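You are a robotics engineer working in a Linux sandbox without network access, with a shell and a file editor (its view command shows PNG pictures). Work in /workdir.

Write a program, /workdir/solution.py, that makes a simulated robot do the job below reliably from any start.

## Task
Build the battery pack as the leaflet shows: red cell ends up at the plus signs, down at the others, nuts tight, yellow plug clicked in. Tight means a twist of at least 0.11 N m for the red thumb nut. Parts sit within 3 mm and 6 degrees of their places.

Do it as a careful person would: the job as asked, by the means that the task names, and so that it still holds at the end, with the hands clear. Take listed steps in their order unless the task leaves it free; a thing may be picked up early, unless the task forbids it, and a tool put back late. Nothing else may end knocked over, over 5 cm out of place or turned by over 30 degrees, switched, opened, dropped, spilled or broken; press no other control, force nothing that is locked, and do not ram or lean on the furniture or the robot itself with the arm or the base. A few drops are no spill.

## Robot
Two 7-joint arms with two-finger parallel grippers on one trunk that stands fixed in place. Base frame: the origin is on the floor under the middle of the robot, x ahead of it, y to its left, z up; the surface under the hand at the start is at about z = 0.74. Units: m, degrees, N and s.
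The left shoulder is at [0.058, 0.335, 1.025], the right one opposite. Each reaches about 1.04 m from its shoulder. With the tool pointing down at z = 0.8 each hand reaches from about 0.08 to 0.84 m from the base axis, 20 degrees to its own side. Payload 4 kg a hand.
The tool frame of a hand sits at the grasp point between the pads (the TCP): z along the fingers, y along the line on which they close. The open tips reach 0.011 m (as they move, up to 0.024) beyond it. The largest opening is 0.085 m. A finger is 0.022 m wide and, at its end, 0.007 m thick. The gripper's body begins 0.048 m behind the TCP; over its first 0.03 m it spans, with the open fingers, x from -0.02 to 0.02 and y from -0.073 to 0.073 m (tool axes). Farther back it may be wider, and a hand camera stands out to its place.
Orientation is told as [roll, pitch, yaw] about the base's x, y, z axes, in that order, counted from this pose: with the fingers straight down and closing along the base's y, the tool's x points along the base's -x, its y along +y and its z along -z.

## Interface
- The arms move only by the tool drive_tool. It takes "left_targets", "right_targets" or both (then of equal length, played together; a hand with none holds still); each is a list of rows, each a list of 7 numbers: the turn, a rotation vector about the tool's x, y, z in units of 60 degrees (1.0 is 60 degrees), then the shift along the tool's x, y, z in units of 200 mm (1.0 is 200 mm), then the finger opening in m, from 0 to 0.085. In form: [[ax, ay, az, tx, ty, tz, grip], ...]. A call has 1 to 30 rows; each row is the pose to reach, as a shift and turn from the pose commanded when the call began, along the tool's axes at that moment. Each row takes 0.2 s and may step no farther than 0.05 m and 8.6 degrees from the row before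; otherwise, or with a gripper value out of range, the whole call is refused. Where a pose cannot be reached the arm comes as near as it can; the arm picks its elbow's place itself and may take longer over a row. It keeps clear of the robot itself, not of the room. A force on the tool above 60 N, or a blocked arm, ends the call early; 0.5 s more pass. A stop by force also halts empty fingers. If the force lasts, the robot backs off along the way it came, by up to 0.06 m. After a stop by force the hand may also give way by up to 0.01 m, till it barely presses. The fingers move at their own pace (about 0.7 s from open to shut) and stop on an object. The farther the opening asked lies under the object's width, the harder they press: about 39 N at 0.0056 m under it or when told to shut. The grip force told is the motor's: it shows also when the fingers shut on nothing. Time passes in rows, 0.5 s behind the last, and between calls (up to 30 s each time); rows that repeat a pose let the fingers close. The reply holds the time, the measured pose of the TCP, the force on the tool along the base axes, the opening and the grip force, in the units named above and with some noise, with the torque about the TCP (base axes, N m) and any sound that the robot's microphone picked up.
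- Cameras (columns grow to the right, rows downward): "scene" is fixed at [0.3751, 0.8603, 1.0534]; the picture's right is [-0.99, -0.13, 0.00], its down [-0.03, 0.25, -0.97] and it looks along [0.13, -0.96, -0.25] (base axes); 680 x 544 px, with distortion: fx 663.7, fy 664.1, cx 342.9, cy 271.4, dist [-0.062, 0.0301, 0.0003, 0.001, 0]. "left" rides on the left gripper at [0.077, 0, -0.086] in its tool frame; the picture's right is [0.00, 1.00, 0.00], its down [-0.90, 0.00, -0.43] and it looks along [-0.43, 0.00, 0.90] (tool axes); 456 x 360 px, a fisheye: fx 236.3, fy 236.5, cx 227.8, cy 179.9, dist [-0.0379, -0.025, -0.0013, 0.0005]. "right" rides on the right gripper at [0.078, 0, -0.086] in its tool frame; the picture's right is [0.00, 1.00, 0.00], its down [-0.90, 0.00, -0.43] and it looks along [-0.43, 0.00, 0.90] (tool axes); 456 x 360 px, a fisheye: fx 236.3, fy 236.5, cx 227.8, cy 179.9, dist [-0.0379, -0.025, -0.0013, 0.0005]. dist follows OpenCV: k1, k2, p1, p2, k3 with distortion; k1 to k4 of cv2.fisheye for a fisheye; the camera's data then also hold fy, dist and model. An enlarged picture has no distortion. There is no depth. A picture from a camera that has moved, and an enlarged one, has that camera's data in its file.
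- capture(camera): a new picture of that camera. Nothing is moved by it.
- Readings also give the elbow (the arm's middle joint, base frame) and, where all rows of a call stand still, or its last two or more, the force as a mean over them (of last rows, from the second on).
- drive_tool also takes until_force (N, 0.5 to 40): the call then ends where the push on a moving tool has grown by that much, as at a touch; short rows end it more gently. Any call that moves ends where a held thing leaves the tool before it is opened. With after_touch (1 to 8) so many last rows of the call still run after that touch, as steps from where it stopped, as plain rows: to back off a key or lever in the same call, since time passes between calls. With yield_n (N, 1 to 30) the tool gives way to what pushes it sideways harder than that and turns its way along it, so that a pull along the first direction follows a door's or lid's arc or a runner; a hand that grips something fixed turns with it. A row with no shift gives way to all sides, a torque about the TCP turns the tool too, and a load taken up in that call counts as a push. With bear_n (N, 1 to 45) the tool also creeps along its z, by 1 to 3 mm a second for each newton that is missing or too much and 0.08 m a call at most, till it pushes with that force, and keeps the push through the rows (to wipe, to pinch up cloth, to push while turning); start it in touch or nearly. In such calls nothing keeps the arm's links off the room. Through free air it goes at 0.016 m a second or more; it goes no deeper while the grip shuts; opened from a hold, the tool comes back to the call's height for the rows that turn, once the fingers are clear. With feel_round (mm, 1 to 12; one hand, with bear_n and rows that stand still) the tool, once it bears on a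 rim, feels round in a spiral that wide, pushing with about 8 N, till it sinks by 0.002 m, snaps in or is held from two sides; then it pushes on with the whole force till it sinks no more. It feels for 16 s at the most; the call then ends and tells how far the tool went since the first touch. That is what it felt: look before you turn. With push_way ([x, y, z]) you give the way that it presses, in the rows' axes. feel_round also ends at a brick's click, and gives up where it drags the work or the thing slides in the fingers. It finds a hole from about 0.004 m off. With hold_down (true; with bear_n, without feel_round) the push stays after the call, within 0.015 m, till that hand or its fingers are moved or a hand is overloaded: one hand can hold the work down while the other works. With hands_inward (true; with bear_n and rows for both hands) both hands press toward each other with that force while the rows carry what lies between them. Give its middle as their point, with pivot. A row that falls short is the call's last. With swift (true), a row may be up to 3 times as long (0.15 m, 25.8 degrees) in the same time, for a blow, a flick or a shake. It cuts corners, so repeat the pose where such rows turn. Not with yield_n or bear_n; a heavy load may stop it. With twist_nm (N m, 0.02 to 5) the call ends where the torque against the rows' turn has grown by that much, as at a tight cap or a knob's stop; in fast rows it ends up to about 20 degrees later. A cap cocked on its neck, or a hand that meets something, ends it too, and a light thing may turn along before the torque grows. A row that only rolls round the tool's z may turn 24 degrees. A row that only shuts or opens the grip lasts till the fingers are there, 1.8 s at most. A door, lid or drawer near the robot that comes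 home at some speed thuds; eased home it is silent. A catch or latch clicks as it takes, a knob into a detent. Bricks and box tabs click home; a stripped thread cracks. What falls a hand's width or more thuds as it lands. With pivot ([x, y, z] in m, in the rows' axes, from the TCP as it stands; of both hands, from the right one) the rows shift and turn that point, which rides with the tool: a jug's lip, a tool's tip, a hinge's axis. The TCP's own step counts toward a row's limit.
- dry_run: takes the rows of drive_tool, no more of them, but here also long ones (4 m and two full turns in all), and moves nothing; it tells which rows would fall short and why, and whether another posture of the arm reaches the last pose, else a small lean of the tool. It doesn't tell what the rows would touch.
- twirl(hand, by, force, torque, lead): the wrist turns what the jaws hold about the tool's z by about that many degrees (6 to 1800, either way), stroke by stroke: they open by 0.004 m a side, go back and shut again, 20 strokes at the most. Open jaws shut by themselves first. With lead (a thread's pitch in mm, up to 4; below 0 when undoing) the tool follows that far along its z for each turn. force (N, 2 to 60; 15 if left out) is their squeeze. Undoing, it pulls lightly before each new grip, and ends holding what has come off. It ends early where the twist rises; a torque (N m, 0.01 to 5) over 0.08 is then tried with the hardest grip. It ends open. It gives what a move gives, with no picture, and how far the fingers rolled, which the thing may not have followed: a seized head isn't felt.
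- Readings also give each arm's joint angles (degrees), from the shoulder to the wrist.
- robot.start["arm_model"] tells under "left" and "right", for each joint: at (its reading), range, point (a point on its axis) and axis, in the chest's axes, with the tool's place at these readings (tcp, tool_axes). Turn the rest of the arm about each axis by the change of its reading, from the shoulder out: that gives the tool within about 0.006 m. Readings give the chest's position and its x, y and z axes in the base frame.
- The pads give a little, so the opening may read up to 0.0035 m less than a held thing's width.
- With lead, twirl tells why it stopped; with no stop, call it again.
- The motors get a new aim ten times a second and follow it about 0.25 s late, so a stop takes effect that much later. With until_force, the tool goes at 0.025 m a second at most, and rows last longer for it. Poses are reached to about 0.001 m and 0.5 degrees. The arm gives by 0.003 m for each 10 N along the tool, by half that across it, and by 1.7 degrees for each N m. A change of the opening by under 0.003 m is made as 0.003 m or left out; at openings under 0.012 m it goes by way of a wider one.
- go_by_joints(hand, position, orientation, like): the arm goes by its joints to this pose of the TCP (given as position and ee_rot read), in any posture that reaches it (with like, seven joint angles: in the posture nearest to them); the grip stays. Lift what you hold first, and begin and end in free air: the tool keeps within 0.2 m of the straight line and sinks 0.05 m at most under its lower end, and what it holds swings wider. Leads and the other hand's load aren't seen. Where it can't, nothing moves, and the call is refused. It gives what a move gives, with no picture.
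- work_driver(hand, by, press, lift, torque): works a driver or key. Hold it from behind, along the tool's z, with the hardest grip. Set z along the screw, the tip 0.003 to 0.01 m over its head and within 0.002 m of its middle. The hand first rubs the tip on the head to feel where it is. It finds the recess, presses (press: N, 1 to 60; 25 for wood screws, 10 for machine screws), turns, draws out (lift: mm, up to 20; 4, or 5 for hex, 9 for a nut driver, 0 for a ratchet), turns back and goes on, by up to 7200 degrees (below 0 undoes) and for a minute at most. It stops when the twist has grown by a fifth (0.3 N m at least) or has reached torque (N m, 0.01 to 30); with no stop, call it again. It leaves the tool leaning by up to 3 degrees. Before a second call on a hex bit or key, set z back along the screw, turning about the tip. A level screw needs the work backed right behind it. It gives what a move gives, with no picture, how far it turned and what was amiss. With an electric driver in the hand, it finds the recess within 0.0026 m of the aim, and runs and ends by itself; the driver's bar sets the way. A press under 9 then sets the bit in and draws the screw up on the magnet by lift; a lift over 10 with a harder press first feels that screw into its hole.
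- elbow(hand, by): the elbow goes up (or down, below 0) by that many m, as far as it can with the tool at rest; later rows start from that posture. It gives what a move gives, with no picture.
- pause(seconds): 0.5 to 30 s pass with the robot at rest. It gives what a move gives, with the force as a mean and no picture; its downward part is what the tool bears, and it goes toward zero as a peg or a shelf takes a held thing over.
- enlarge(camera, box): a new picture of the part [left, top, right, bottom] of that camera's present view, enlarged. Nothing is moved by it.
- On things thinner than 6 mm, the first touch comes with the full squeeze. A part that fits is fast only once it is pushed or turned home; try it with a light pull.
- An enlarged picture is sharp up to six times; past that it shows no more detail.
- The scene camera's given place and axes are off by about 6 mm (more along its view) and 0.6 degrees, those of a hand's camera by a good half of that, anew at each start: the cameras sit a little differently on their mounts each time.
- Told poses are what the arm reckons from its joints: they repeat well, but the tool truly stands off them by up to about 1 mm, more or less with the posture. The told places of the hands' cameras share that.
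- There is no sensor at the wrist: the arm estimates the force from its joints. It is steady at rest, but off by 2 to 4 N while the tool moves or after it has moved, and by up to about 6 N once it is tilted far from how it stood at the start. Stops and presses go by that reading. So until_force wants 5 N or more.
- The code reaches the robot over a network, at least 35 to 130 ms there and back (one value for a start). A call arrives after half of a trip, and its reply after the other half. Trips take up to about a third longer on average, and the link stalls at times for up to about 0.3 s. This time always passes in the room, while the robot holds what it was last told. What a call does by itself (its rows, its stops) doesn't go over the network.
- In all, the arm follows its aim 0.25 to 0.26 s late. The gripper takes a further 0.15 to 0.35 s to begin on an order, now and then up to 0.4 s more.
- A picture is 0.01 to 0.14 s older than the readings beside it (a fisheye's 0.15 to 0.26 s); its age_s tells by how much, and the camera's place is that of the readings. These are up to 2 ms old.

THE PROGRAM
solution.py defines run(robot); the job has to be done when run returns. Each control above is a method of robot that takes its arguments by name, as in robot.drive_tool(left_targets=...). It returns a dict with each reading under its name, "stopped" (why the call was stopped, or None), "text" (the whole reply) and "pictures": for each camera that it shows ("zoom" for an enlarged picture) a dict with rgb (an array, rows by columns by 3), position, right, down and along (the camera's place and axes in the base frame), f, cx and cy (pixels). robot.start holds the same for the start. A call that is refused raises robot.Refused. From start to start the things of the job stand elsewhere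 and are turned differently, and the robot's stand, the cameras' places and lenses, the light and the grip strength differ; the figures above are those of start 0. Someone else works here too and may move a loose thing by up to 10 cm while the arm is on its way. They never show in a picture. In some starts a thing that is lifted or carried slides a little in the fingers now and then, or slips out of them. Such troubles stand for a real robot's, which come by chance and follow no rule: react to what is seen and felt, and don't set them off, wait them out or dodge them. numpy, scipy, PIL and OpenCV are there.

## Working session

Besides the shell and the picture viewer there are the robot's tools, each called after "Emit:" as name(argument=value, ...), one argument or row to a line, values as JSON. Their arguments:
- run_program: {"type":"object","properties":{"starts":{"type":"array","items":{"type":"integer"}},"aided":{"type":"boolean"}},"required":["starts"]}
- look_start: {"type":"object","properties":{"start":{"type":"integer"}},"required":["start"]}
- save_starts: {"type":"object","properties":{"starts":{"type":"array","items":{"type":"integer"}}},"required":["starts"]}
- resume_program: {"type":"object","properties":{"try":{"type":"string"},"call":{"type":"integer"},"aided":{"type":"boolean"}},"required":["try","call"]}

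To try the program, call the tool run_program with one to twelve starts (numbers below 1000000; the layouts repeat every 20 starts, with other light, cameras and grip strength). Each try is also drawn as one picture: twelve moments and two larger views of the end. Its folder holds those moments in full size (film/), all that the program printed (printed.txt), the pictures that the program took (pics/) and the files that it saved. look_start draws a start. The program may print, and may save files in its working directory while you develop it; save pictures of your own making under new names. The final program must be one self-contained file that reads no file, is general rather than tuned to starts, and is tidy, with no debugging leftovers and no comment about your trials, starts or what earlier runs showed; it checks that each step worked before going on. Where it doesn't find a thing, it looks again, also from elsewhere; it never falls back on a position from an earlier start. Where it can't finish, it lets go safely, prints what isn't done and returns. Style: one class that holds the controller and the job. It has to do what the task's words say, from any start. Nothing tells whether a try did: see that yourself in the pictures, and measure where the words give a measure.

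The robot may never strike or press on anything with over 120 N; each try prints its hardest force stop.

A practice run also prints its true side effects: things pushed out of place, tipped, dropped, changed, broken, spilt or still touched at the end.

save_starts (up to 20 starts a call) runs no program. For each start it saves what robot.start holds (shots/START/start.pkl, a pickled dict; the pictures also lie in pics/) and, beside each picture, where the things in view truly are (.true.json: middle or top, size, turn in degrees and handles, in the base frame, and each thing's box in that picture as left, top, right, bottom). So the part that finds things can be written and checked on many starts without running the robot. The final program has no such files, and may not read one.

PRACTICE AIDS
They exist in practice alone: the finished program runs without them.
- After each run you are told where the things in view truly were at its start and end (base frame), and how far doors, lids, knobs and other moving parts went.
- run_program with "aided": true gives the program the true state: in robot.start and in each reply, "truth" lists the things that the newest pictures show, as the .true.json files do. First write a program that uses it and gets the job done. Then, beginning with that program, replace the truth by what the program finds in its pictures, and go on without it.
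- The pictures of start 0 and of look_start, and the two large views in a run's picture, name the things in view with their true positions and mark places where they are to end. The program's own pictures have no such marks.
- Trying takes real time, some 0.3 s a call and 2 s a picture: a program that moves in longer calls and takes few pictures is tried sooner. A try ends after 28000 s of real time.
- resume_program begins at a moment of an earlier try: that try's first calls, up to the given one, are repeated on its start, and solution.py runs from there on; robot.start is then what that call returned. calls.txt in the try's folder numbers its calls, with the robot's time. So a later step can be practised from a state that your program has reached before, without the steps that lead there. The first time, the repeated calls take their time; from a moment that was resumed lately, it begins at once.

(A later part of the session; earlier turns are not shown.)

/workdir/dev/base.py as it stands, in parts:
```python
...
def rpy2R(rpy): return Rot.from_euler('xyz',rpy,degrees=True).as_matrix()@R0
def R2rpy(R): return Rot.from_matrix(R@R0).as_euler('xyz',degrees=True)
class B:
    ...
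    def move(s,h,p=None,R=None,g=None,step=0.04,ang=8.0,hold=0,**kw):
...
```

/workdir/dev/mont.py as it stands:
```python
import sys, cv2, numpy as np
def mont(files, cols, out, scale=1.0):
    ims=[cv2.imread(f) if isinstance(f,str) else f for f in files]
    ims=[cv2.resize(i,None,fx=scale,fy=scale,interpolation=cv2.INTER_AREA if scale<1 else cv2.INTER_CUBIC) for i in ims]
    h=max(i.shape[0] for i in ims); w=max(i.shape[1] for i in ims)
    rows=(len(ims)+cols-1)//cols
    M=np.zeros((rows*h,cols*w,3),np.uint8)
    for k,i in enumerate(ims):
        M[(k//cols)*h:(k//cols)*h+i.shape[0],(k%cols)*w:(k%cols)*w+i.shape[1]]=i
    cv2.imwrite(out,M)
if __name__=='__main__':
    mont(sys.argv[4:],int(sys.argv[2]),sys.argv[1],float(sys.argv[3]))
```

Emit:
run_program(
  starts=[0],
  aided=true,
)

```text
start 0: the program ran to its end; ended at 5 s after 9 calls; force stops 0; side effects: none; picture: runs/002_start0/film.png
truly, at the start (base frame, m): green cell middle [0.493, 0.286, 0.759], turned -98.0 degrees; green cell middle [0.487, 0.245, 0.759], turned -98.0 degrees; green cell middle [0.482, 0.203, 0.759], turned -98.0 degrees; green cell middle [0.476, 0.162, 0.759], turned -98.0 degrees; green cell middle [0.47, 0.12, 0.759], turned -98.0 degrees; green cell middle [0.464, 0.078, 0.759], turned -98.0 degrees; grey cell frame middle [0.446, -0.28, 0.747], turned -78.0 degrees; copper link middle [0.687, 0.019, 0.748], turned 4.0 degrees; copper link middle [0.73, -0.351, 0.748], turned 39.0 degrees; copper link middle [0.48, 0.009, 0.748], turned 22.0 degrees; blue pack cover middle [0.576, -0.319, 0.747], turned -99.0 degrees; red thumb nut middle [0.599, 0.343, 0.746], turned 83.0 degrees; red thumb nut middle [0.709, 0.273, 0.746], turned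 20.0 degrees; yellow arming plug middle [0.564, 0.188, 0.746], turned -127.0 degrees; cell board middle [0.479, 0.182, 0.745], turned -98.0 degrees; plug rest middle [0.632, 0.186, 0.746], turned -95.0 degrees
truly, at the end (base frame, m): green cell middle [0.493, 0.286, 0.759], turned -98.0 degrees; green cell middle [0.487, 0.245, 0.759], turned -98.0 degrees; green cell middle [0.482, 0.203, 0.759], turned -98.0 degrees; green cell middle [0.476, 0.162, 0.759], turned -98.0 degrees; green cell middle [0.47, 0.12, 0.759], turned -98.0 degrees; green cell middle [0.464, 0.078, 0.759], turned -98.0 degrees; grey cell frame middle [0.446, -0.28, 0.747], turned -78.0 degrees; copper link middle [0.687, 0.019, 0.748], turned 4.0 degrees; copper link middle [0.73, -0.351, 0.748], turned 39.0 degrees; copper link middle [0.48, 0.009, 0.748], turned 22.0 degrees; blue pack cover middle [0.576, -0.319, 0.747], turned -99.0 degrees; red thumb nut middle [0.599, 0.343, 0.746], turned 83.0 degrees; red thumb nut middle [0.709, 0.273, 0.746], turned 20.0 degrees; yellow arming plug middle [0.564, 0.188, 0.746], turned -127.0 degrees; cell holder middle [0.602, -0.034, 0.784], turned -95.0 degrees; cell board middle [0.479, 0.182, 0.745], turned -98.0 degrees
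9, 1.3871]
right_position: [0.45, -0.2998, 0.9996]
right_ee_rot: [0.2, -0.2, 0.0]
right_contact_force: [-1.3, 3.5, -1.4]
right_torque: [-0.6, -0.05, -0.12]
right_opening: 0.0853
right_grip_force: 0.1
right_joint angles: [-34.3, 21.6, -52.6, 98.0, 18.1, 69.2, 157.2]
right_elbow: [0.1799, -0.421, 1.4179]
right joints allow a turn about the tool's z of: [360.0, -70.0]
chest position: [-0.0001, -0.0, 1.0248]
chest axes: [[1.0, 0.0, 0.0001], [0.0, 1.0, 0.0], [-0.0001, 0.0, 1.0]] []
t: 4.4
left_position: [0.5506, 0.0014, 0.9798]
left_ee_rot: [-0.2, -35.0, 0.2]
left_contact_force: [-0.8, 0.1, 0.0]
left_torque: [-0.1, -0.01, 0.02]
left_opening: 0.0853
left_grip_force: 0.1
left_joint angles: [30.3, 28.8, -23.6, 95.1, 54.8, 46.8, 95.7]
left_elbow: [0.2359, 0.2338, 1.395]
right_position: [0.4502, -0.2996, 0.9997]
right_ee_rot: [0.0, 0.0, -0.1]
right_contact_force: [-0.3, 3.5, -0.8]
right_torque: [-0.57, 0.1, -0.15]
right_opening: 0.0853
right_grip_force: 0.0
right_joint angles: [-34.0, 21.7, -52.5, 97.9, 18.2, 69.5, 156.9]
right_elbow: [0.181, -0.421, 1.4182]
left joints allow a turn about the tool's z of: [90.0, -360.0]
chest position: [0.0, -0.0, 1.0248]
chest axes: [[1.0, 0.0, 0.0], [0.0, 1.0, 0.0], [0.0, 0.0, 1.0]] []
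2.56 times; it has an f, cx and cy of its own {'position': array([4.3850e-01, 9.0000e-04, 1.0079e+00]), 'right': array([-0.0011,  1.    , -0.0027]), 'down': array([0.4936, 0.0029, 0.8696]), 'along': array([ 8.696e-01, -4.000e-04, -4.936e-01]), 'f': 604.7, 'cx': 449.4, 'cy': 512.1, 'age_s': 0.235, 'rgb': (456, 456, 3)}
2.62 times; it has an f, cx and cy of its own {'position': array([4.385e-01, 9.000e-04, 1.008e+00]), 'right': array([-0.001 ,  1.    , -0.0026]), 'down': array([0.4936, 0.0029, 0.8697]), 'along': array([ 8.697e-01, -4.000e-04, -4.936e-01]), 'f': 618.7, 'cx': 23.5, 'cy': 514.5, 'age_s': 0.232, 'rgb': (456, 456, 3)}
3.02 times; it has an f, cx and cy of its own {'position': array([4.385e-01, 9.000e-04, 1.008e+00]), 'right': array([-0.0011,  1.    , -0.0026]), 'down': array([0.4936, 0.0028, 0.8697]), 'along': array([ 8.697e-01, -4.000e-04, -4.936e-01]), 'f': 713.4, 'cx': 449.1, 'cy': 245.9, 'age_s': 0.233, 'rgb': (456, 456, 3)}
3.07 times; it has an f, cx and cy of its own {'position': array([4.385e-01, 9.000e-04, 1.008e+00]), 'right': array([-0.0011,  1.    , -0.0026]), 'down': array([0.4935, 0.0028, 0.8697]), 'along': array([ 8.697e-01, -4.000e-04, -4.936e-01]), 'f': 725.4, 'cx': 24.2, 'cy': 246.0, 'age_s': 0.253, 'rgb': (456, 456, 3)}
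```

```bash
cd /workdir; ls runs/002_start0 runs/002_start0/*/; cat runs/002_start0/calls.txt; head -c 1500 runs/002_start0/printed.txt; python3 dev/mont.py dev/m.png 3 1.3 runs/002_start0/pics/*.png
```

```text
runs/002_start0:
calls.txt
film
film.png
pics
printed.txt
solution.py

runs/002_start0/film/:
00_0s.png
01_0s.png
02_0s.png
03_5s.png
04_5s.png
05_5s.png
06_5s.png
07_5s.png
08_5s.png
09_5s.png
10_5s.png
11_5s.png

runs/002_start0/pics/:
000_left.json
000_left.png
000_right.json
000_right.png
000_scene.json
000_scene.png
003_left.json
003_left.png
004_zoom.json
004_zoom.png
005_zoom.json
005_zoom.png
006_zoom.json
006_zoom.png
007_zoom.json
007_zoom.png
008_zoom.json
008_zoom.png
010_zoom.json
010_zoom.png
1 1.4 s drive_tool
2 4.4 s drive_tool
3 4.5 s capture
4 4.6 s enlarge
5 4.8 s enlarge
6 4.9 s enlarge
7 5.0 s enlarge
8 5.1 s enlarge
9 5.3 s enlarge
[{"name": "green cell", "centre": [0.493, 0.286, 0.759], "size": [0.023, 0.022, 0.043], "yaw": -98.0, "tilt": 90, "foot_top_z": [0.748, 0.77]}, {"name": "green cell", "centre": [0.487, 0.245, 0.759], "size": [0.023, 0.022, 0.043], "yaw": -98.0, "tilt": 90, "foot_top_z": [0.748, 0.77]}, {"name": "green cell", "centre": [0.482, 0.203, 0.759], "size": [0.023, 0.022, 0.043], "yaw": -98.0, "tilt": 90, "foot_top_z": [0.748, 0.77]}, {"name": "green cell", "centre": [0.476, 0.162, 0.759], "size": [0.023, 0.022, 0.043], "yaw": -98.0, "tilt": 90, "foot_top_z": [0.748, 0.77]}, {"name": "green cell", "centre": [0.47, 0.12, 0.759], "size": [0.023, 0.022, 0.043], "yaw": -98.0, "tilt": 90, "foot_top_z": [0.748, 0.77]}, {"name": "green cell", "centre": [0.464, 0.078, 0.759], "size": [0.023, 0.022, 0.043], "yaw": -98.0, "tilt": 90, "foot_top_z": [0.748, 0.77]}, {"name": "grey cell frame", "centre": [0.446, -0.28, 0.747], "size":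 [0.202, 0.036, 0.014], "yaw": -78.0, "tilt": 0, "foot_top_z": [0.74, 0.754]}, {"name": "copper link", "centre": [0.687, 0.019, 0.748], "size": [0.047, 0.021, 0.015], "yaw": 4.0, "tilt": 0, "foot_top_z": [0.74, 0.755]}, {"name": "copper link", "centre": [0.73, -0.351, 0.748], "size": [0.047, 0.021, 0.015], "yaw": 39.0, "tilt": 0, "foot_top_z": [0.74, 0.755]}, {"name": "copper link", "centre": [0.48, 0.009, 0.748], "size": [0.047, 0.021, 0.015], "yaw": 22.0, "tilt": 0, "foot_top_z": [0.74, 0.755]}, {"name": "blue pack cover", "centre": [0.576, -0.319, 0.747], "size": [0
```

View /workdir/dev/m.png

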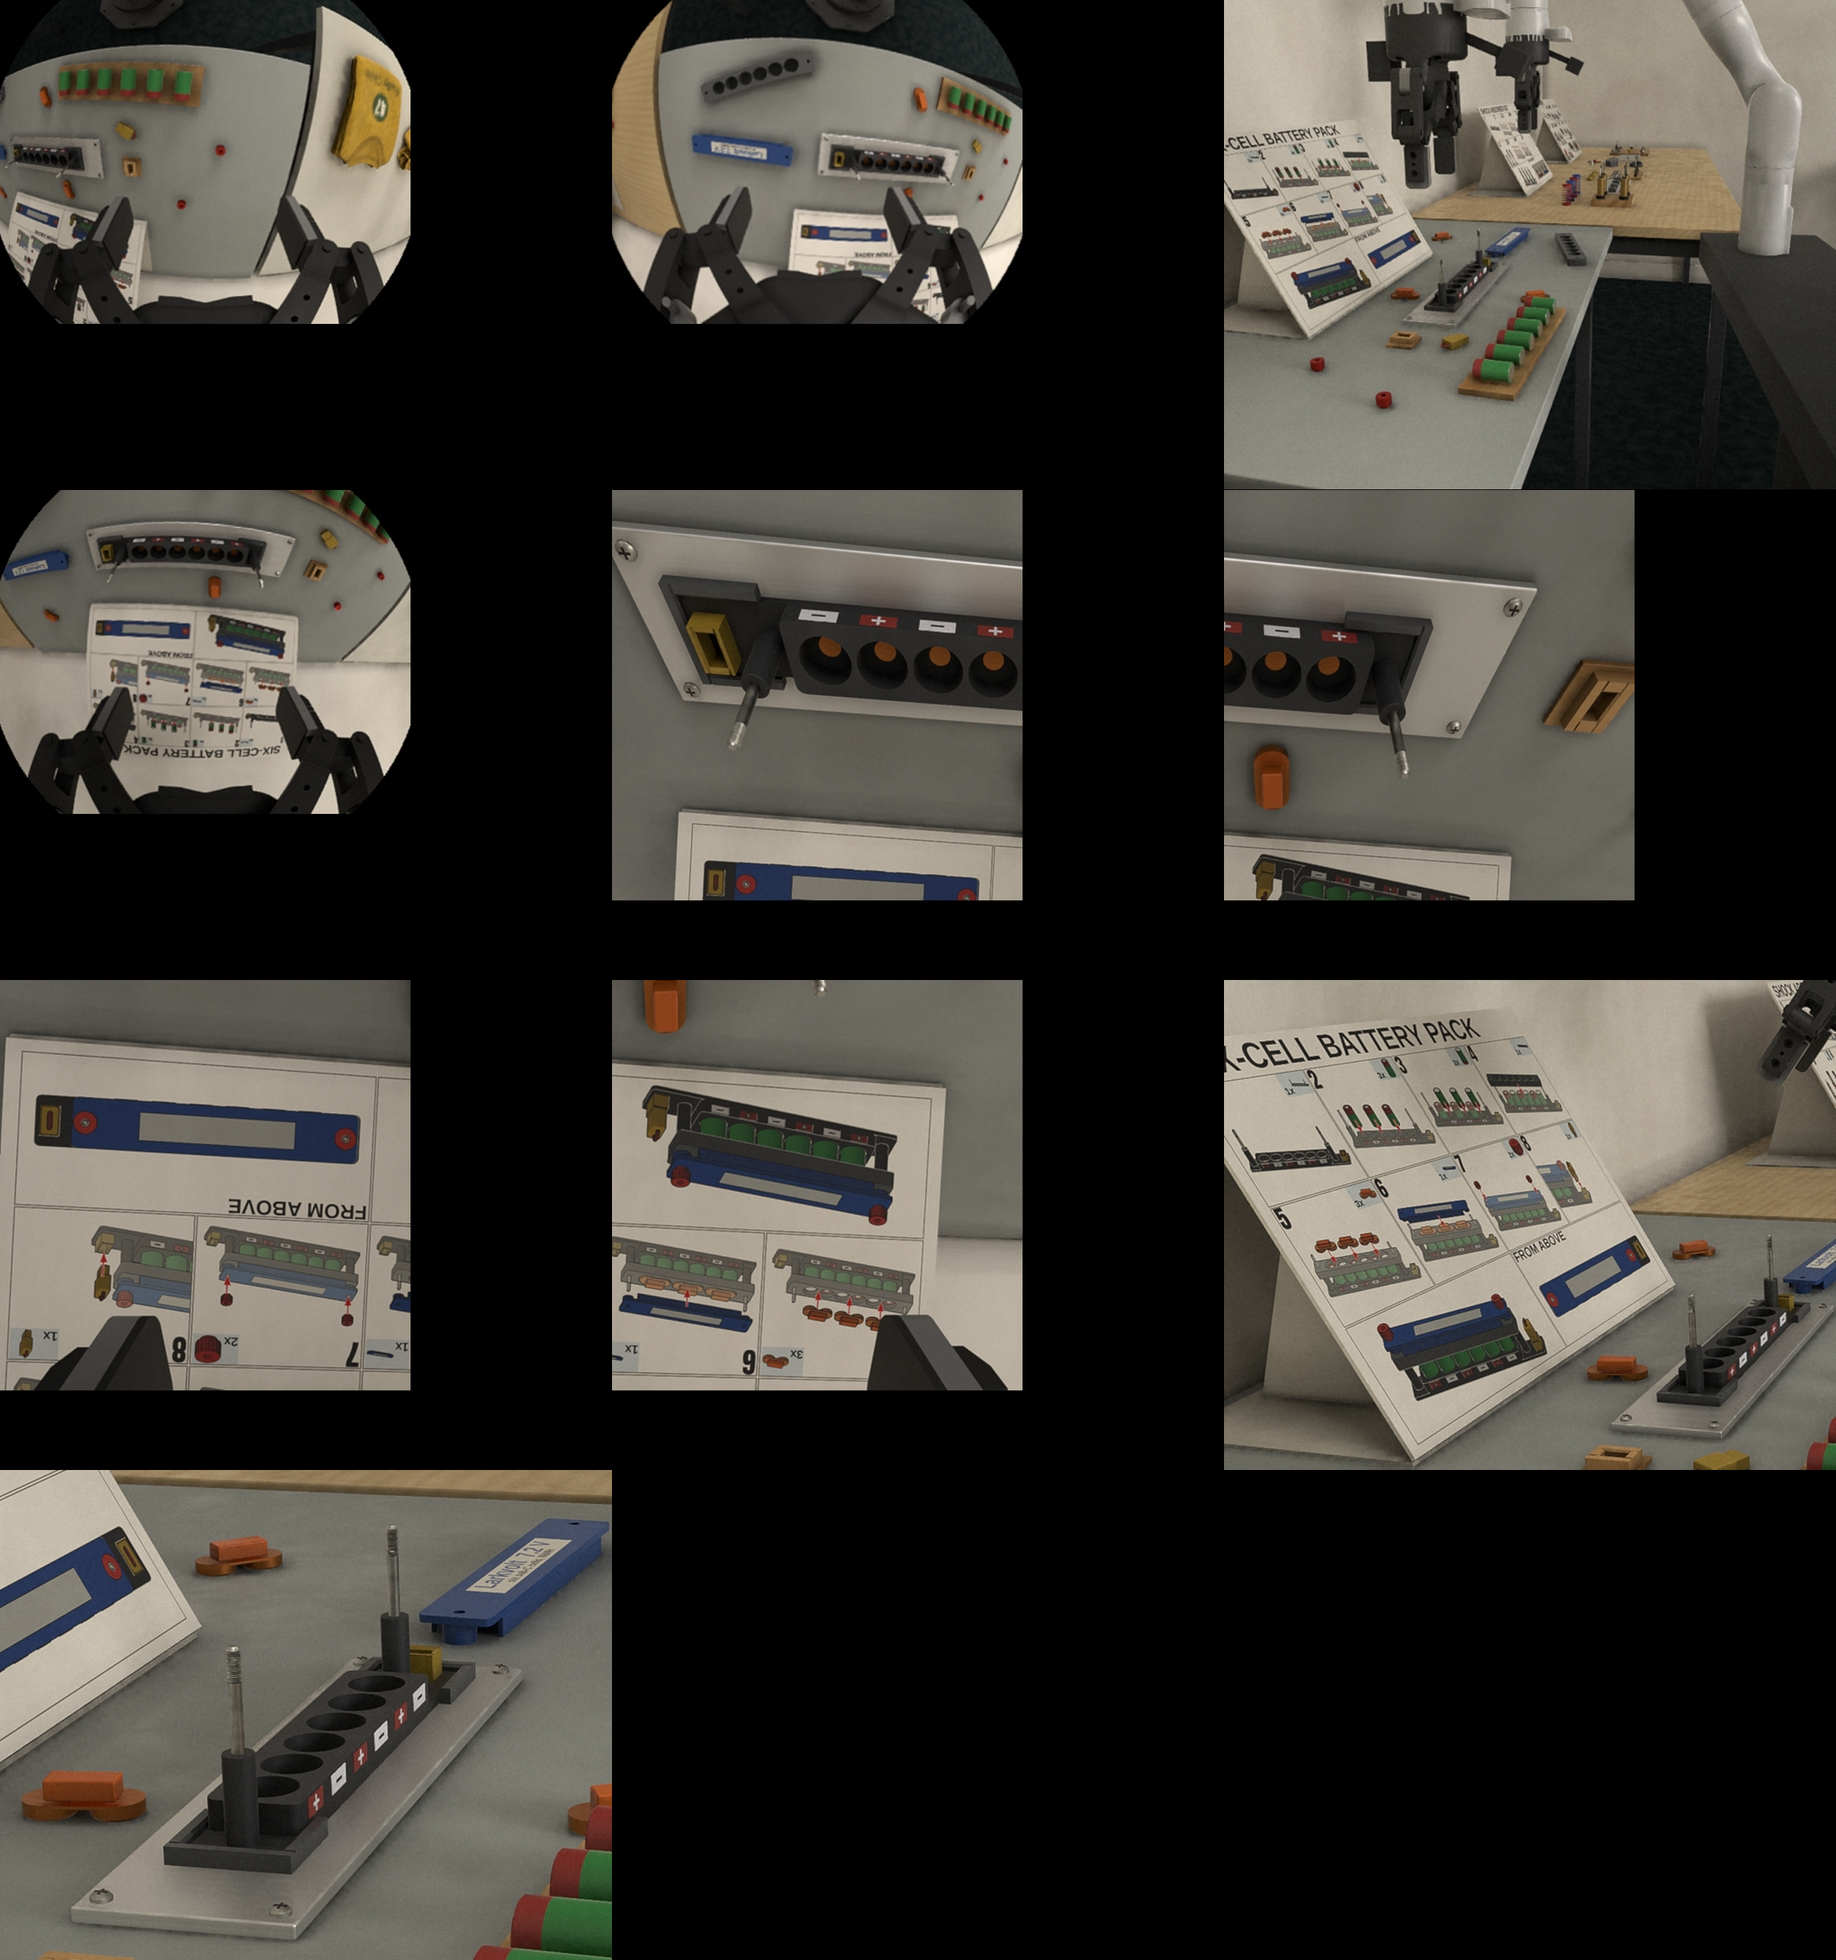

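View /workdir/runs/002_start0/film.png

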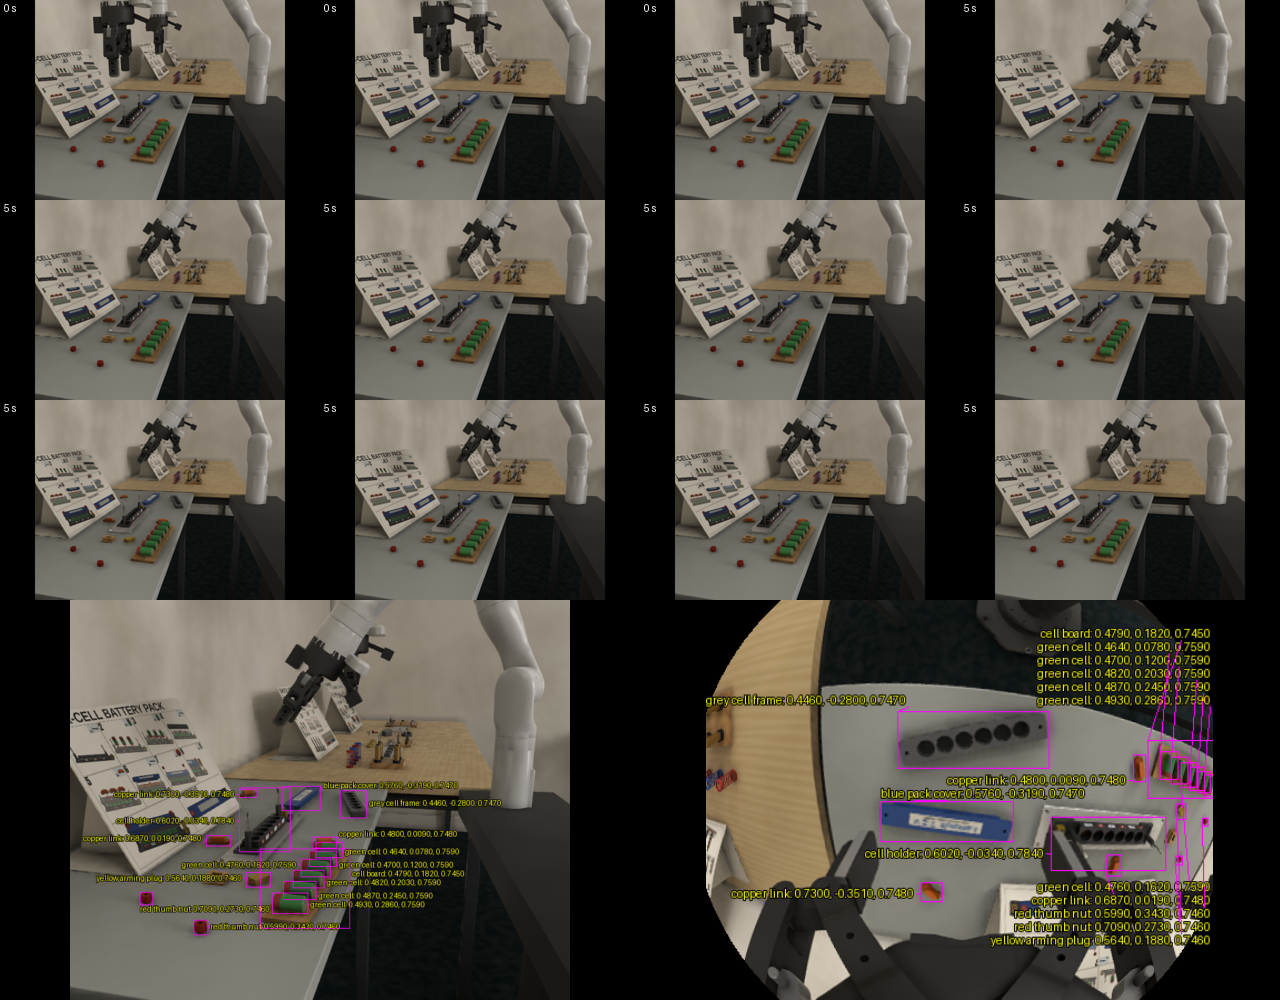

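```bash
cd /workdir; cat >> dev/base.py <<'E'
    def cam(s,h):
        rep=s.last
        R=rpy2R(rep[h+'_ee_rot']); p=np.array(rep[h+'_position'])
        c=p+R@np.array([0.077,0,-0.086])
        al=R@np.array([-0.4296,0,0.903]); ri=R@np.array([0,1.,0]); dn=np.cross(al,ri)
        return c,np.array([ri,dn,al])
    def px(s,h,P):
        c,M=s.cam(h); v=M@(np.array(P)-c); r=np.hypot(v[0],v[1]); th=np.arctan2(r,v[2])
        k=[-0.0379,-0.025,-0.0013,0.0005]; td=th*(1+k[0]*th**2+k[1]*th**4+k[2]*th**6+k[3]*th**8)
        return np.array([227.8+236.3*td*v[0]/max(r,1e-9),179.9+236.5*td*v[1]/max(r,1e-9)])
    def zoom(s,h,P,half=38):
        u,v=s.px(h,P); u=np.clip(u,half,456-half); v=np.clip(v,half,360-half)
        rep=s.r.enlarge(camera=h,box=[int(u-half),int(v-half),int(u+half),int(v+half)])
        return rep
    def aim(s,h,P,dist,yaw=0,elev=90):
        # camera looks at P from the given distance; elev = angle of the line of sight under the horizon
        R=rpy2R([0,-(90-elev-25.45),yaw])
        al=R@np.array([-0.4296,0,0.903])
        c=np.array(P)-al*dist
        return c-R@np.array([0.077,0,-0.086]),R
E
cat dev/base.py > solution.py; cat >> solution.py <<'E'
def run(robot):
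    b=B(robot)
    rep=b.move('right',[0.45,-0.30,1.0])
    p,R=b.aim('left',[0.835,-0.06,0.90],0.30,-5,35)
    rep=b.move('left',p,R,hold=2)
    robot.capture(camera='left')
    for v in (130,190):
      for u in (135,195,255,315):
        rep=robot.enlarge(camera='left',box=[u-40,v-40,u+40,v+40])
    b.move('left',[0.55,0.15,0.95],rpy2R([0,0,0]))
    plug=[0.564,0.188,0.746]
    for yaw,el in ((0,90),(53,55),(-37,50),(-127,55),(143,55)):
        p,R=b.aim('left',plug,0.17,yaw,el)
        if yaw==143: 
            b.move('left',[0.5,0.3,1.0],rpy2R([0,0,0]))
            p,R=b.aim('right',plug,0.17,yaw,el)
            try: robot.go_by_joints(hand='right',position=list(p+[0,0,0.05]),orientation=list(R2rpy(R)))
            except robot.Refused as e: print(e); continue
            b.last=robot.pause(seconds=0.5); b.zoom('right',plug)
            continue
        rep=b.move('left',p,R,hold=2); print(rep['text'])
        b.zoom('left',plug)
        b.zoom('left',[0.632,0.186,0.746])
E
```

```text
(no output)
```

Emit:
run_program(
  starts=[0],
  aided=true,
)

```text
start 0: the program ran to its end; ended at 25 s after 26 calls; force stops 0; side effects: none; picture: runs/003_start0/film.png
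truly, at the start (base frame, m): green cell middle [0.493, 0.286, 0.759], turned -98.0 degrees; green cell middle [0.487, 0.245, 0.759], turned -98.0 degrees; green cell middle [0.482, 0.203, 0.759], turned -98.0 degrees; green cell middle [0.476, 0.162, 0.759], turned -98.0 degrees; green cell middle [0.47, 0.12, 0.759], turned -98.0 degrees; green cell middle [0.464, 0.078, 0.759], turned -98.0 degrees; grey cell frame middle [0.446, -0.28, 0.747], turned -78.0 degrees; copper link middle [0.687, 0.019, 0.748], turned 4.0 degrees; copper link middle [0.73, -0.351, 0.748], turned 39.0 degrees; copper link middle [0.48, 0.009, 0.748], turned 22.0 degrees; blue pack cover middle [0.576, -0.319, 0.747], turned -99.0 degrees; red thumb nut middle [0.599, 0.343, 0.746], turned 83.0 degrees; red thumb nut middle [0.709, 0.273, 0.746], turned 20.0 degrees; yellow arming plug middle [0.564, 0.188, 0.746], turned -127.0 degrees; cell board middle [0.479, 0.182, 0.745], turned -98.0 degrees; plug rest middle [0.632, 0.186, 0.746], turned -95.0 degrees
truly, at the end (base frame, m): green cell middle [0.493, 0.286, 0.759], turned -98.0 degrees; green cell middle [0.487, 0.245, 0.759], turned -98.0 degrees; green cell middle [0.482, 0.203, 0.759], turned -98.0 degrees; green cell middle [0.476, 0.162, 0.759], turned -98.0 degrees; green cell middle [0.47, 0.12, 0.759], turned -98.0 degrees; green cell middle [0.464, 0.078, 0.759], turned -98.0 degrees; grey cell frame middle [0.446, -0.28, 0.747], turned -78.0 degrees; copper link middle [0.687, 0.019, 0.748], turned 4.0 degrees; copper link middle [0.73, -0.351, 0.748], turned 39.0 degrees; copper link middle [0.48, 0.009, 0.748], turned 22.0 degrees; blue pack cover middle [0.576, -0.319, 0.747], turned -99.0 degrees; red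 thumb nut middle [0.599, 0.343, 0.746], turned 83.0 degrees; red thumb nut middle [0.709, 0.273, 0.746], turned 20.0 degrees; yellow arming plug middle [0.564, 0.188, 0.746], turned -127.0 degrees; cell board middle [0.479, 0.182, 0.745], turned -98.0 degrees; plug rest middle [0.632, 0.186, 0.746], turned -95.0 degrees
ct_force: [0.7, 0.8, -1.7]
left_mean force: [0.78, 0.85, -1.56]
left_torque: [-0.12, -0.04, 0.07]
left_opening: 0.0853
left_grip_force: 0.0
left_joint angles: [13.6, 42.7, -12.9, 92.2, 24.7, 46.2, 86.8]
left_elbow: [0.337, 0.269, 1.335]
right_position: [0.4501, -0.2999, 0.9997]
right_ee_rot: [0.0, 0.0, -0.1]
right_contact_force: [1.2, 2.0, -0.9]
right_mean force: [1.15, 2.01, -0.78]
right_torque: [-0.3, 0.23, -0.18]
right_opening: 0.0853
right_grip_force: 0.0
right_joint angles: [-34.1, 21.7, -52.5, 97.9, 18.2, 69.5, 157.0]
right_elbow: [0.1809, -0.4209, 1.4179]
left joints allow a turn about the tool's z of: [110.0, -330.0]
chest position: [0.0, -0.0, 1.0248]
chest axes: [[1.0, 0.0, 0.0], [0.0, 1.0, 0.0], [0.0, 0.0, 1.0]]
t: 17.8
left_position: [0.553, 0.196, 0.8129]
left_ee_rot: [-0.1, -14.6, -37.0]
left_contact_force: [-1.6, -0.7, 0.8]
left_mean force: [-1.44, -0.81, 0.95]
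left_torque: [0.06, -0.37, -0.04]
left_opening: 0.0853
left_grip_force: 0.0
left_joint angles: [-16.7, 45.3, -43.6, 105.4, 47.6, 32.7, 163.9]
left_elbow: [0.3421, 0.4221, 1.324]
right_position: [0.4501, -0.2998, 0.9997]
right_ee_rot: [0.0, 0.0, -0.1]
right_contact_force: [1.2, 2.5, -0.4]
right_mean force: [1.2, 2.62, -0.49]
right_torque: [-0.43, 0.24, -0.18]
right_opening: 0.0853
right_grip_force: 0.0
right_joint angles: [-34.0, 21.7, -52.5, 97.9, 18.2, 69.5, 157.0]
right_elbow: [0.1809, -0.4209, 1.4179]
left joints allow a turn about the tool's z of: [30.0, -360.0]
chest position: [0.0, -0.0, 1.0248]
chest axes: [[1.0, 0.0, 0.0], [0.0, 1.0, 0.0], [0.0, 0.0, 1.0]]
t: 20.3
left_position: [0.5579, 0.1957, 0.8125]
left_ee_rot: [1.2, -13.0, -65.7]
left_contact_force: [0.9, 0.1, 0.4]
left_torque: [-0.04, 0.08, 0.04]
left_opening: 0.0853
left_grip_force: 0.1
left_joint angles: [-27.9, 92.0, -106.8, 98.9, 91.7, 94.1, 175.2]
left_elbow: [0.4261, 0.5389, 1.017]
left hand out of reach, approached as far as the arm can: row 5 (row 5: joint 7 at its end (1 is at the shoulder); short by 0.002 m and 9.0 degrees)
right_position: [0.4502, -0.2998, 0.9997]
right_ee_rot: [0.0, 0.0, -0.1]
right_contact_force: [-0.6, 2.8, -0.4]
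right_torque: [-0.52, 0.02, -0.19]
right_opening: 0.0853
right_grip_force: 0.0
right_joint angles: [-34.0, 21.7, -52.5, 97.9, 18.2, 69.5, 157.0]
right_elbow: [0.1809, -0.4209, 1.4179]
left joints allow a turn about the tool's z of: [0.0, -350.0]
chest position: [0.0, -0.0, 1.0248]
chest axes: [[1.0, 0.0, 0.0], [0.0, 1.0, 0.0], [0.0, 0.0, 1.0]]
it found no way there; nothing moved
```

```bash
cd /workdir; ls runs/003_start0/pics/*.png | xargs -n1 basename | tr '\n' ' '; python3 - <<'E'
import cv2,glob,sys
sys.path.insert(0,'dev')
from mont import mont
f=sorted(glob.glob('runs/003_start0/pics/*zoom.png'))
ims=[cv2.rotate(cv2.imread(x),cv2.ROTATE_180) for x in f[:8]][::-1]
mont(ims,4,'dev/m.png',1.0)
mont(f[8:],4,'dev/m2.png',1.0)
E
```

```text
000_left.png 000_right.png 000_scene.png 003_left.png 004_zoom.png 005_zoom.png 006_zoom.png 008_zoom.png 009_zoom.png 010_zoom.png 011_zoom.png 012_zoom.png 016_zoom.png 017_zoom.png 019_zoom.png 020_zoom.png 023_zoom.png 024_zoom.png 026_zoom.png 027_zoom.png 
```

View /workdir/dev/m.png

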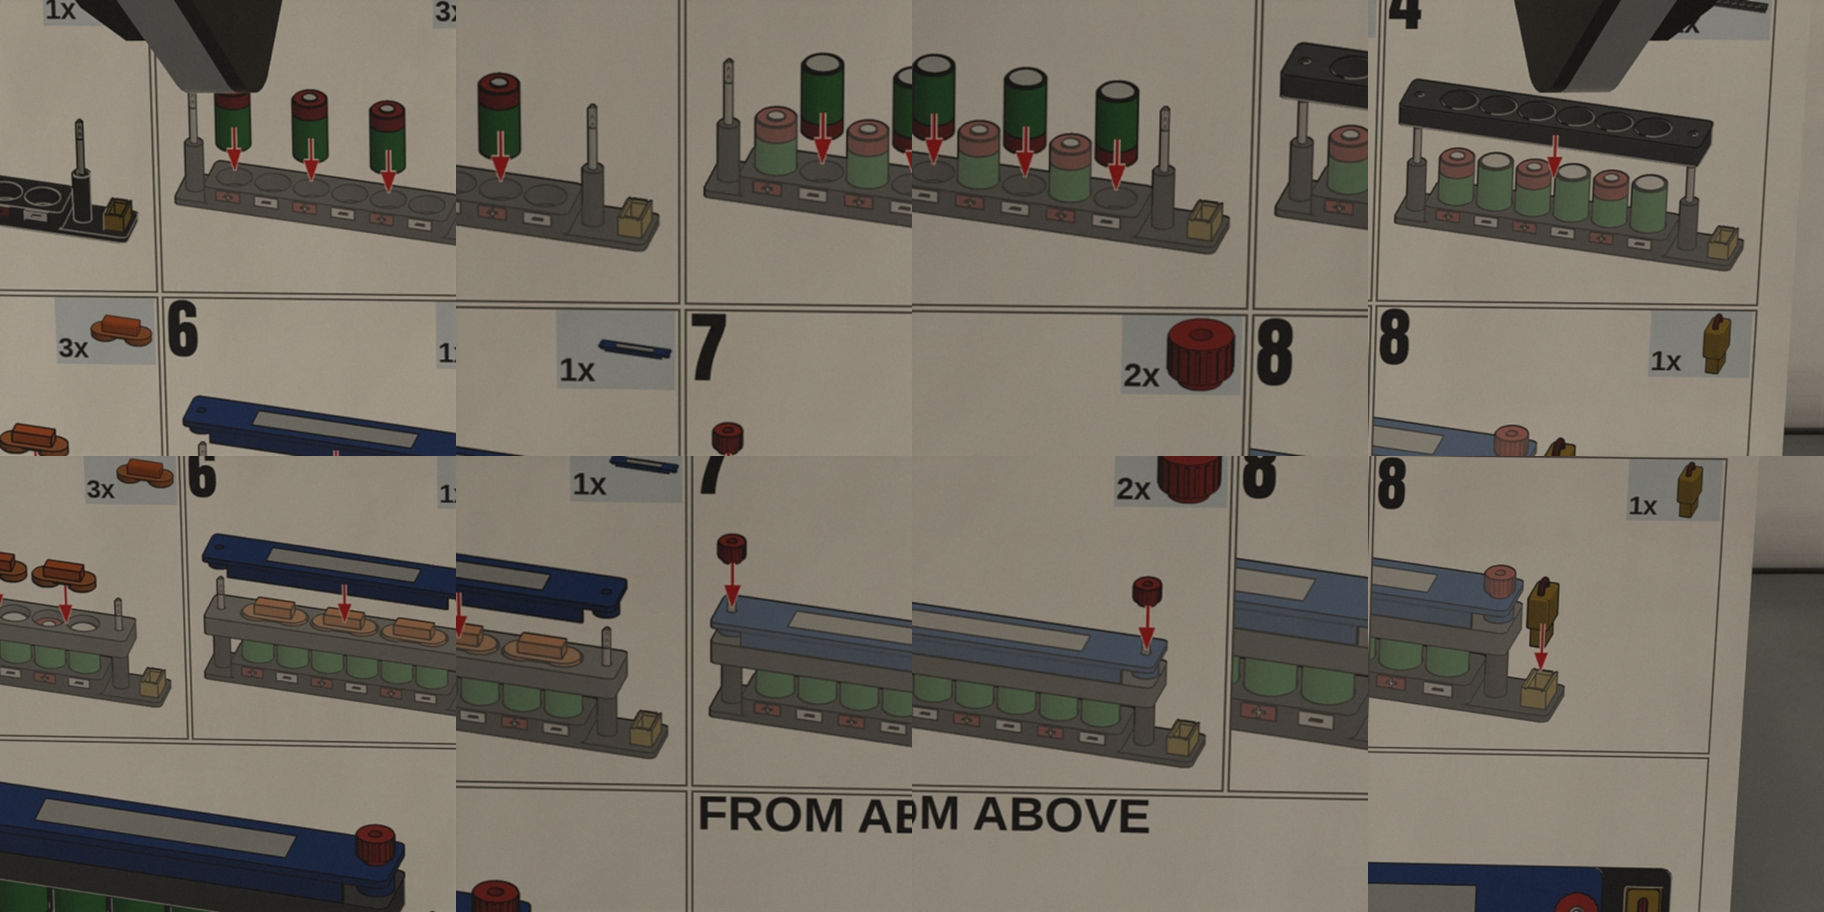

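View /workdir/dev/m2.png

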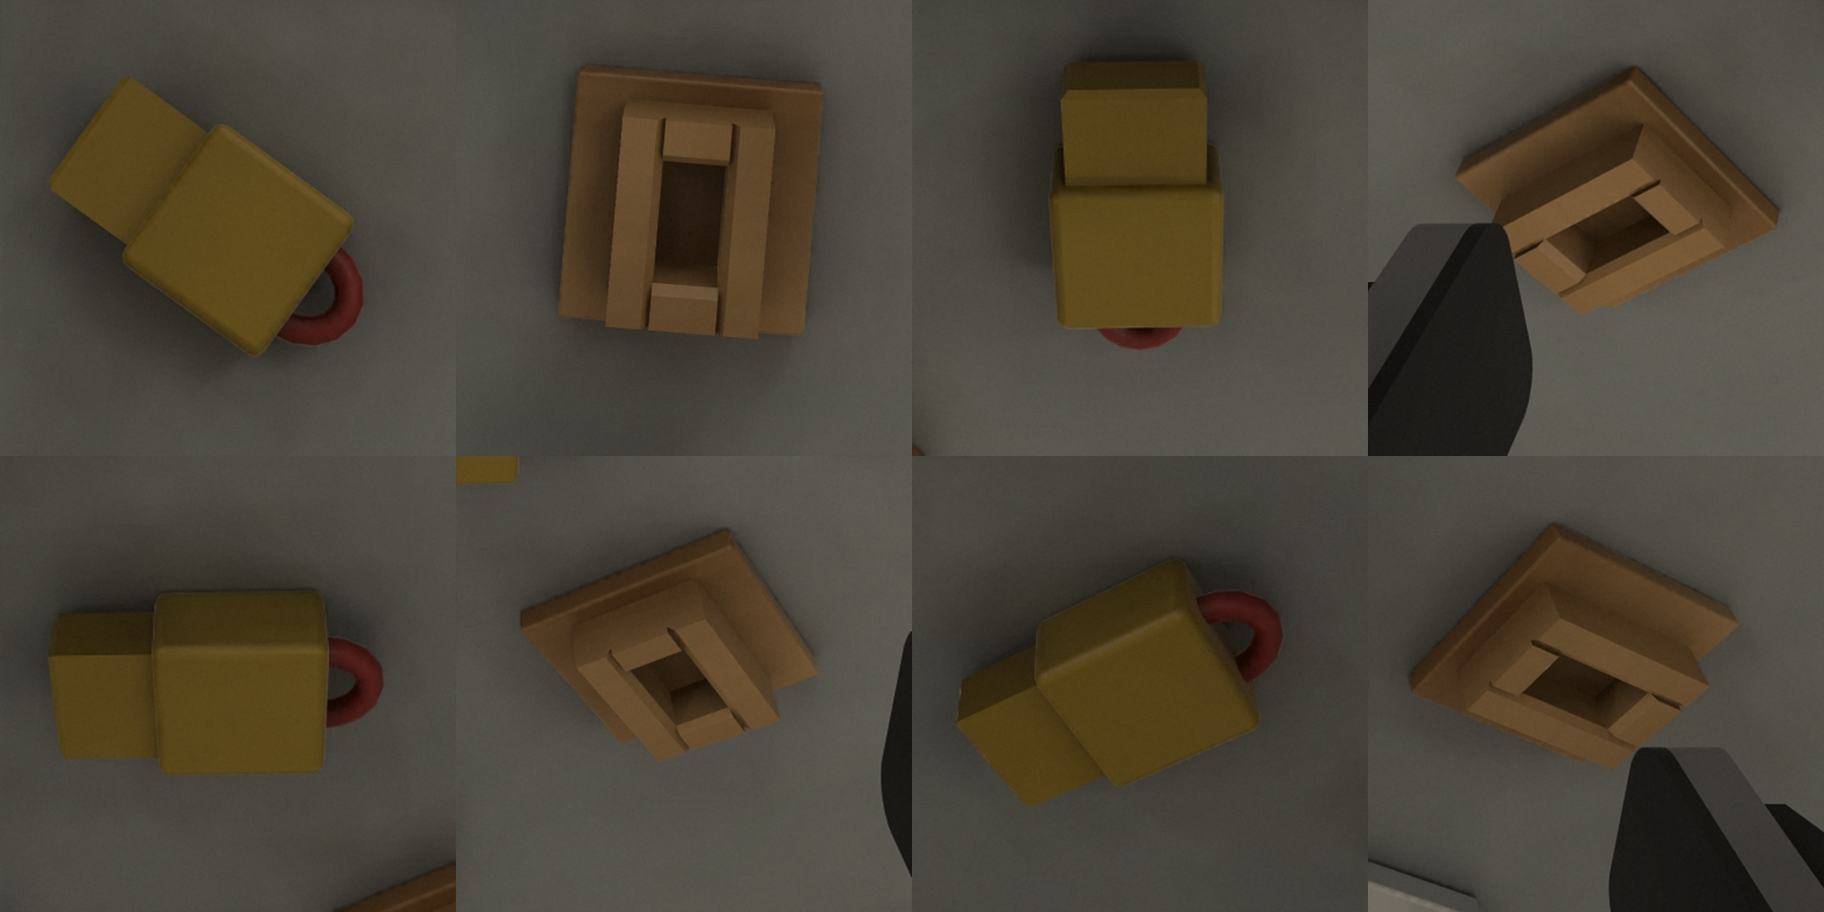

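```bash
cd /workdir
cat dev/base.py > solution.py; cat >> solution.py <<'E'
def run(robot):
    b=B(robot)
    b.move('left',[0.45,0.35,1.0])
    H=np.array([0.602,-0.034,0.76]); u=np.array([np.cos(np.radians(-95)),np.sin(np.radians(-95)),0])
    n=[0]
    def Z(h,P,half=38,tag=''):
        rep=b.zoom(h,P,half); pic=rep['pictures']['zoom']
        pickle.dump((pic,{k:v for k,v in b.last.items() if k.startswith(h)}),open('z%02d_%s.pkl'%(n[0],tag),'wb')); n[0]+=1
    def go(h,P,d,yaw,el):
        p,R=b.aim(h,P,d,yaw,el)
        rep=b.move(h,p,R,hold=3)
        if 'out of reach' in rep['text']: print(rep['text'])
    for yaw,el in ((-5,90),(-5,55),(-95,65),(55,65),(-185,90)):
        if yaw==-185: b.move('right',[0.58,-0.05,0.95],rpy2R([0,0,-90]))
        go('right',H,0.24,yaw,el)
        for s in (-0.085,-0.01,0.07,0.11): Z('right',H+u*s,45,'holder')
    b.move('right',[0.5,-0.2,0.95],rpy2R([0,0,-90]))
    for name,C,a in (('frame',[0.446,-0.28,0.75],-78),('cover',[0.576,-0.319,0.75],-99)):
        v=np.array([np.cos(np.radians(a)),np.sin(np.radians(a)),0])
        for yaw,el in ((0,90),(-90,50),(0,45)):
            go('right',C,0.22,yaw,el)
            for s in (-0.075,0,0.075): Z('right',np.array(C)+v*s,45,name)
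    for yaw,el in ((0,90),(-51,45),(39,45)):
        go('right',[0.73,-0.351,0.748],0.17,yaw,el); Z('right',[0.73,-0.351,0.748],45,'link')
    b.move('right',[0.45,-0.3,1.0],rpy2R([0,0,0]))
    for yaw,el in ((0,90),(0,45),(90,45)):
        go('left',[0.599,0.343,0.746],0.17,yaw,el); Z('left',[0.599,0.343,0.746],38,'nut')
    for yaw,el in ((-8,90),(-8,45),(82,45),(172,50)):
        go('left',[0.49,0.27,0.755],0.19,yaw,el); Z('left',[0.49,0.27,0.755],55,'cell')
E
```

```text
(no output)
```

Emit:
run_program(
  starts=[0],
  aided=true,
)

```text
start 0: the program ran to its end; ended at 91 s after 73 calls; force stops 0; side effects: none; picture: runs/004_start0/film.png
truly, at the start (base frame, m): green cell middle [0.493, 0.286, 0.759], turned -98.0 degrees; green cell middle [0.487, 0.245, 0.759], turned -98.0 degrees; green cell middle [0.482, 0.203, 0.759], turned -98.0 degrees; green cell middle [0.476, 0.162, 0.759], turned -98.0 degrees; green cell middle [0.47, 0.12, 0.759], turned -98.0 degrees; green cell middle [0.464, 0.078, 0.759], turned -98.0 degrees; grey cell frame middle [0.446, -0.28, 0.747], turned -78.0 degrees; copper link middle [0.687, 0.019, 0.748], turned 4.0 degrees; copper link middle [0.73, -0.351, 0.748], turned 39.0 degrees; copper link middle [0.48, 0.009, 0.748], turned 22.0 degrees; blue pack cover middle [0.576, -0.319, 0.747], turned -99.0 degrees; red thumb nut middle [0.599, 0.343, 0.746], turned 83.0 degrees; red thumb nut middle [0.709, 0.273, 0.746], turned 20.0 degrees; yellow arming plug middle [0.564, 0.188, 0.746], turned -127.0 degrees; cell board middle [0.479, 0.182, 0.745], turned -98.0 degrees; plug rest middle [0.632, 0.186, 0.746], turned -95.0 degrees
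truly, at the end (base frame, m): green cell middle [0.493, 0.286, 0.759], turned -98.0 degrees; green cell middle [0.487, 0.245, 0.759], turned -98.0 degrees; green cell middle [0.482, 0.203, 0.759], turned -98.0 degrees; green cell middle [0.476, 0.162, 0.759], turned -98.0 degrees; green cell middle [0.47, 0.12, 0.759], turned -98.0 degrees; green cell middle [0.464, 0.078, 0.759], turned -98.0 degrees; grey cell frame middle [0.446, -0.28, 0.747], turned -78.0 degrees; copper link middle [0.687, 0.019, 0.748], turned 4.0 degrees; copper link middle [0.73, -0.351, 0.748], turned 39.0 degrees; copper link middle [0.48, 0.009, 0.748], turned 22.0 degrees; blue pack cover middle [0.576, -0.319, 0.747], turned -99.0 degrees; red thumb nut middle [0.599, 0.343, 0.746], turned 83.0 degrees; red thumb nut middle [0.709, 0.273, 0.746], turned 20.0 degrees; yellow arming plug middle [0.564, 0.188, 0.746], turned -127.0 degrees; cell board middle [0.479, 0.182, 0.745], turned -98.0 degrees; plug rest middle [0.632, 0.186, 0.746], turned -95.0 degrees
nt angles: [-33.9, 18.4, -40.5, 98.3, 12.7, 68.1, 170.0]
left_elbow: [0.1632, 0.407, 1.4249]
right_position: [0.6131, -0.0601, 0.9068]
right_ee_rot: [0.3, 21.0, -4.1]
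right_contact_force: [-0.8, 3.7, -1.8]
right_torque: [-0.59, 0.11, 0.02]
right_opening: 0.0853
right_grip_force: 0.0
right_joint angles: [20.3, 73.4, -17.3, 8.3, 5.9, 117.0, 149.7]
right_elbow: [0.4402, -0.196, 1.147]
right hand out of reach, approached as far as the arm can: row 6 (row 6: joint 6 at its end (1 is at the shoulder); short by 0.036 m and 4.0 degrees)
right joints allow a turn about the tool's z of: [320.0, -20.0]
chest position: [0.0, -0.0, 1.0248]
chest axes: [[1.0, 0.0, 0.0], [0.0, 1.0, 0.0], [0.0, 0.0, 1.0]]
t: 42.3
left_position: [0.4495, 0.3501, 0.9997]
left_ee_rot: [0.0, 0.0, 0.0]
left_contact_force: [-0.6, 0.1, -0.8]
left_torque: [-0.01, -0.22, -0.11]
left_opening: 0.0853
left_grip_force: 0.1
left_joint angles: [-33.9, 18.4, -40.5, 98.3, 12.7, 68.1, 170.0]
left_elbow: [0.1632, 0.407, 1.4249]
right_position: [0.3844, -0.3028, 0.8517]
right_ee_rot: [0.7, -23.3, -6.8]
right_contact_force: [-0.5, 3.0, -0.7]
right_torque: [-0.6, 0.02, -0.31]
right_opening: 0.0853
right_grip_force: 0.0
right_joint angles: [-44.1, 46.9, -86.0, 145.1, 91.6, 59.4, 67.3]
right_elbow: [0.2691, -0.549, 1.3169]
right hand out of reach, approached as far as the arm can: row 12 (row 12: joint 4 at its end (1 is at the shoulder); short by 0.008 m and 8.0 degrees)
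right joints allow a turn about the tool's z of: [240.0, -100.0]
chest position: [0.0, -0.0, 1.0248]
chest axes: [[1.0, 0.0, 0.0], [0.0, 1.0, 0.0], [0.0, 0.0, 1.0]]
t: 57.1
left_position: [0.4494, 0.3503, 0.9997]
left_ee_rot: [0.0, 0.0, 0.0]
left_contact_force: [0.9, 0.0, 0.1]
left_torque: [0.13, -0.01, 0.07]
left_opening: 0.0853
left_grip_force: 0.1
left_joint angles: [-33.9, 18.4, -40.5, 98.3, 12.7, 68.1, 170.0]
left_elbow: [0.1632, 0.407, 1.4249]
right_position: [0.7045, -0.4059, 0.8366]
right_ee_rot: [0.8, 14.2, -6.4]
right_contact_force: [-0.2, 2.6, -4.5]
right_torque: [-0.44, 0.29, 0.02]
right_opening: 0.0853
right_grip_force: 0.0
right_joint angles: [-9.0, 80.9, -64.0, 6.3, 61.6, 110.4, 176.4]
right_elbow: [0.4682, -0.4039, 1.097]
right hand out of reach, approached as far as the arm can: row 6 (row 6: joint 7 at its end (1 is at the shoulder); short by 0.008 m and 1.0 degrees)
right joints allow a turn about the tool's z of: [350.0, 0.0]
chest position: [0.0, -0.0, 1.0248]
chest axes: [[1.0, 0.0, 0.0], [0.0, 1.0, 0.0], [0.0, 0.0, 1.0]]
```

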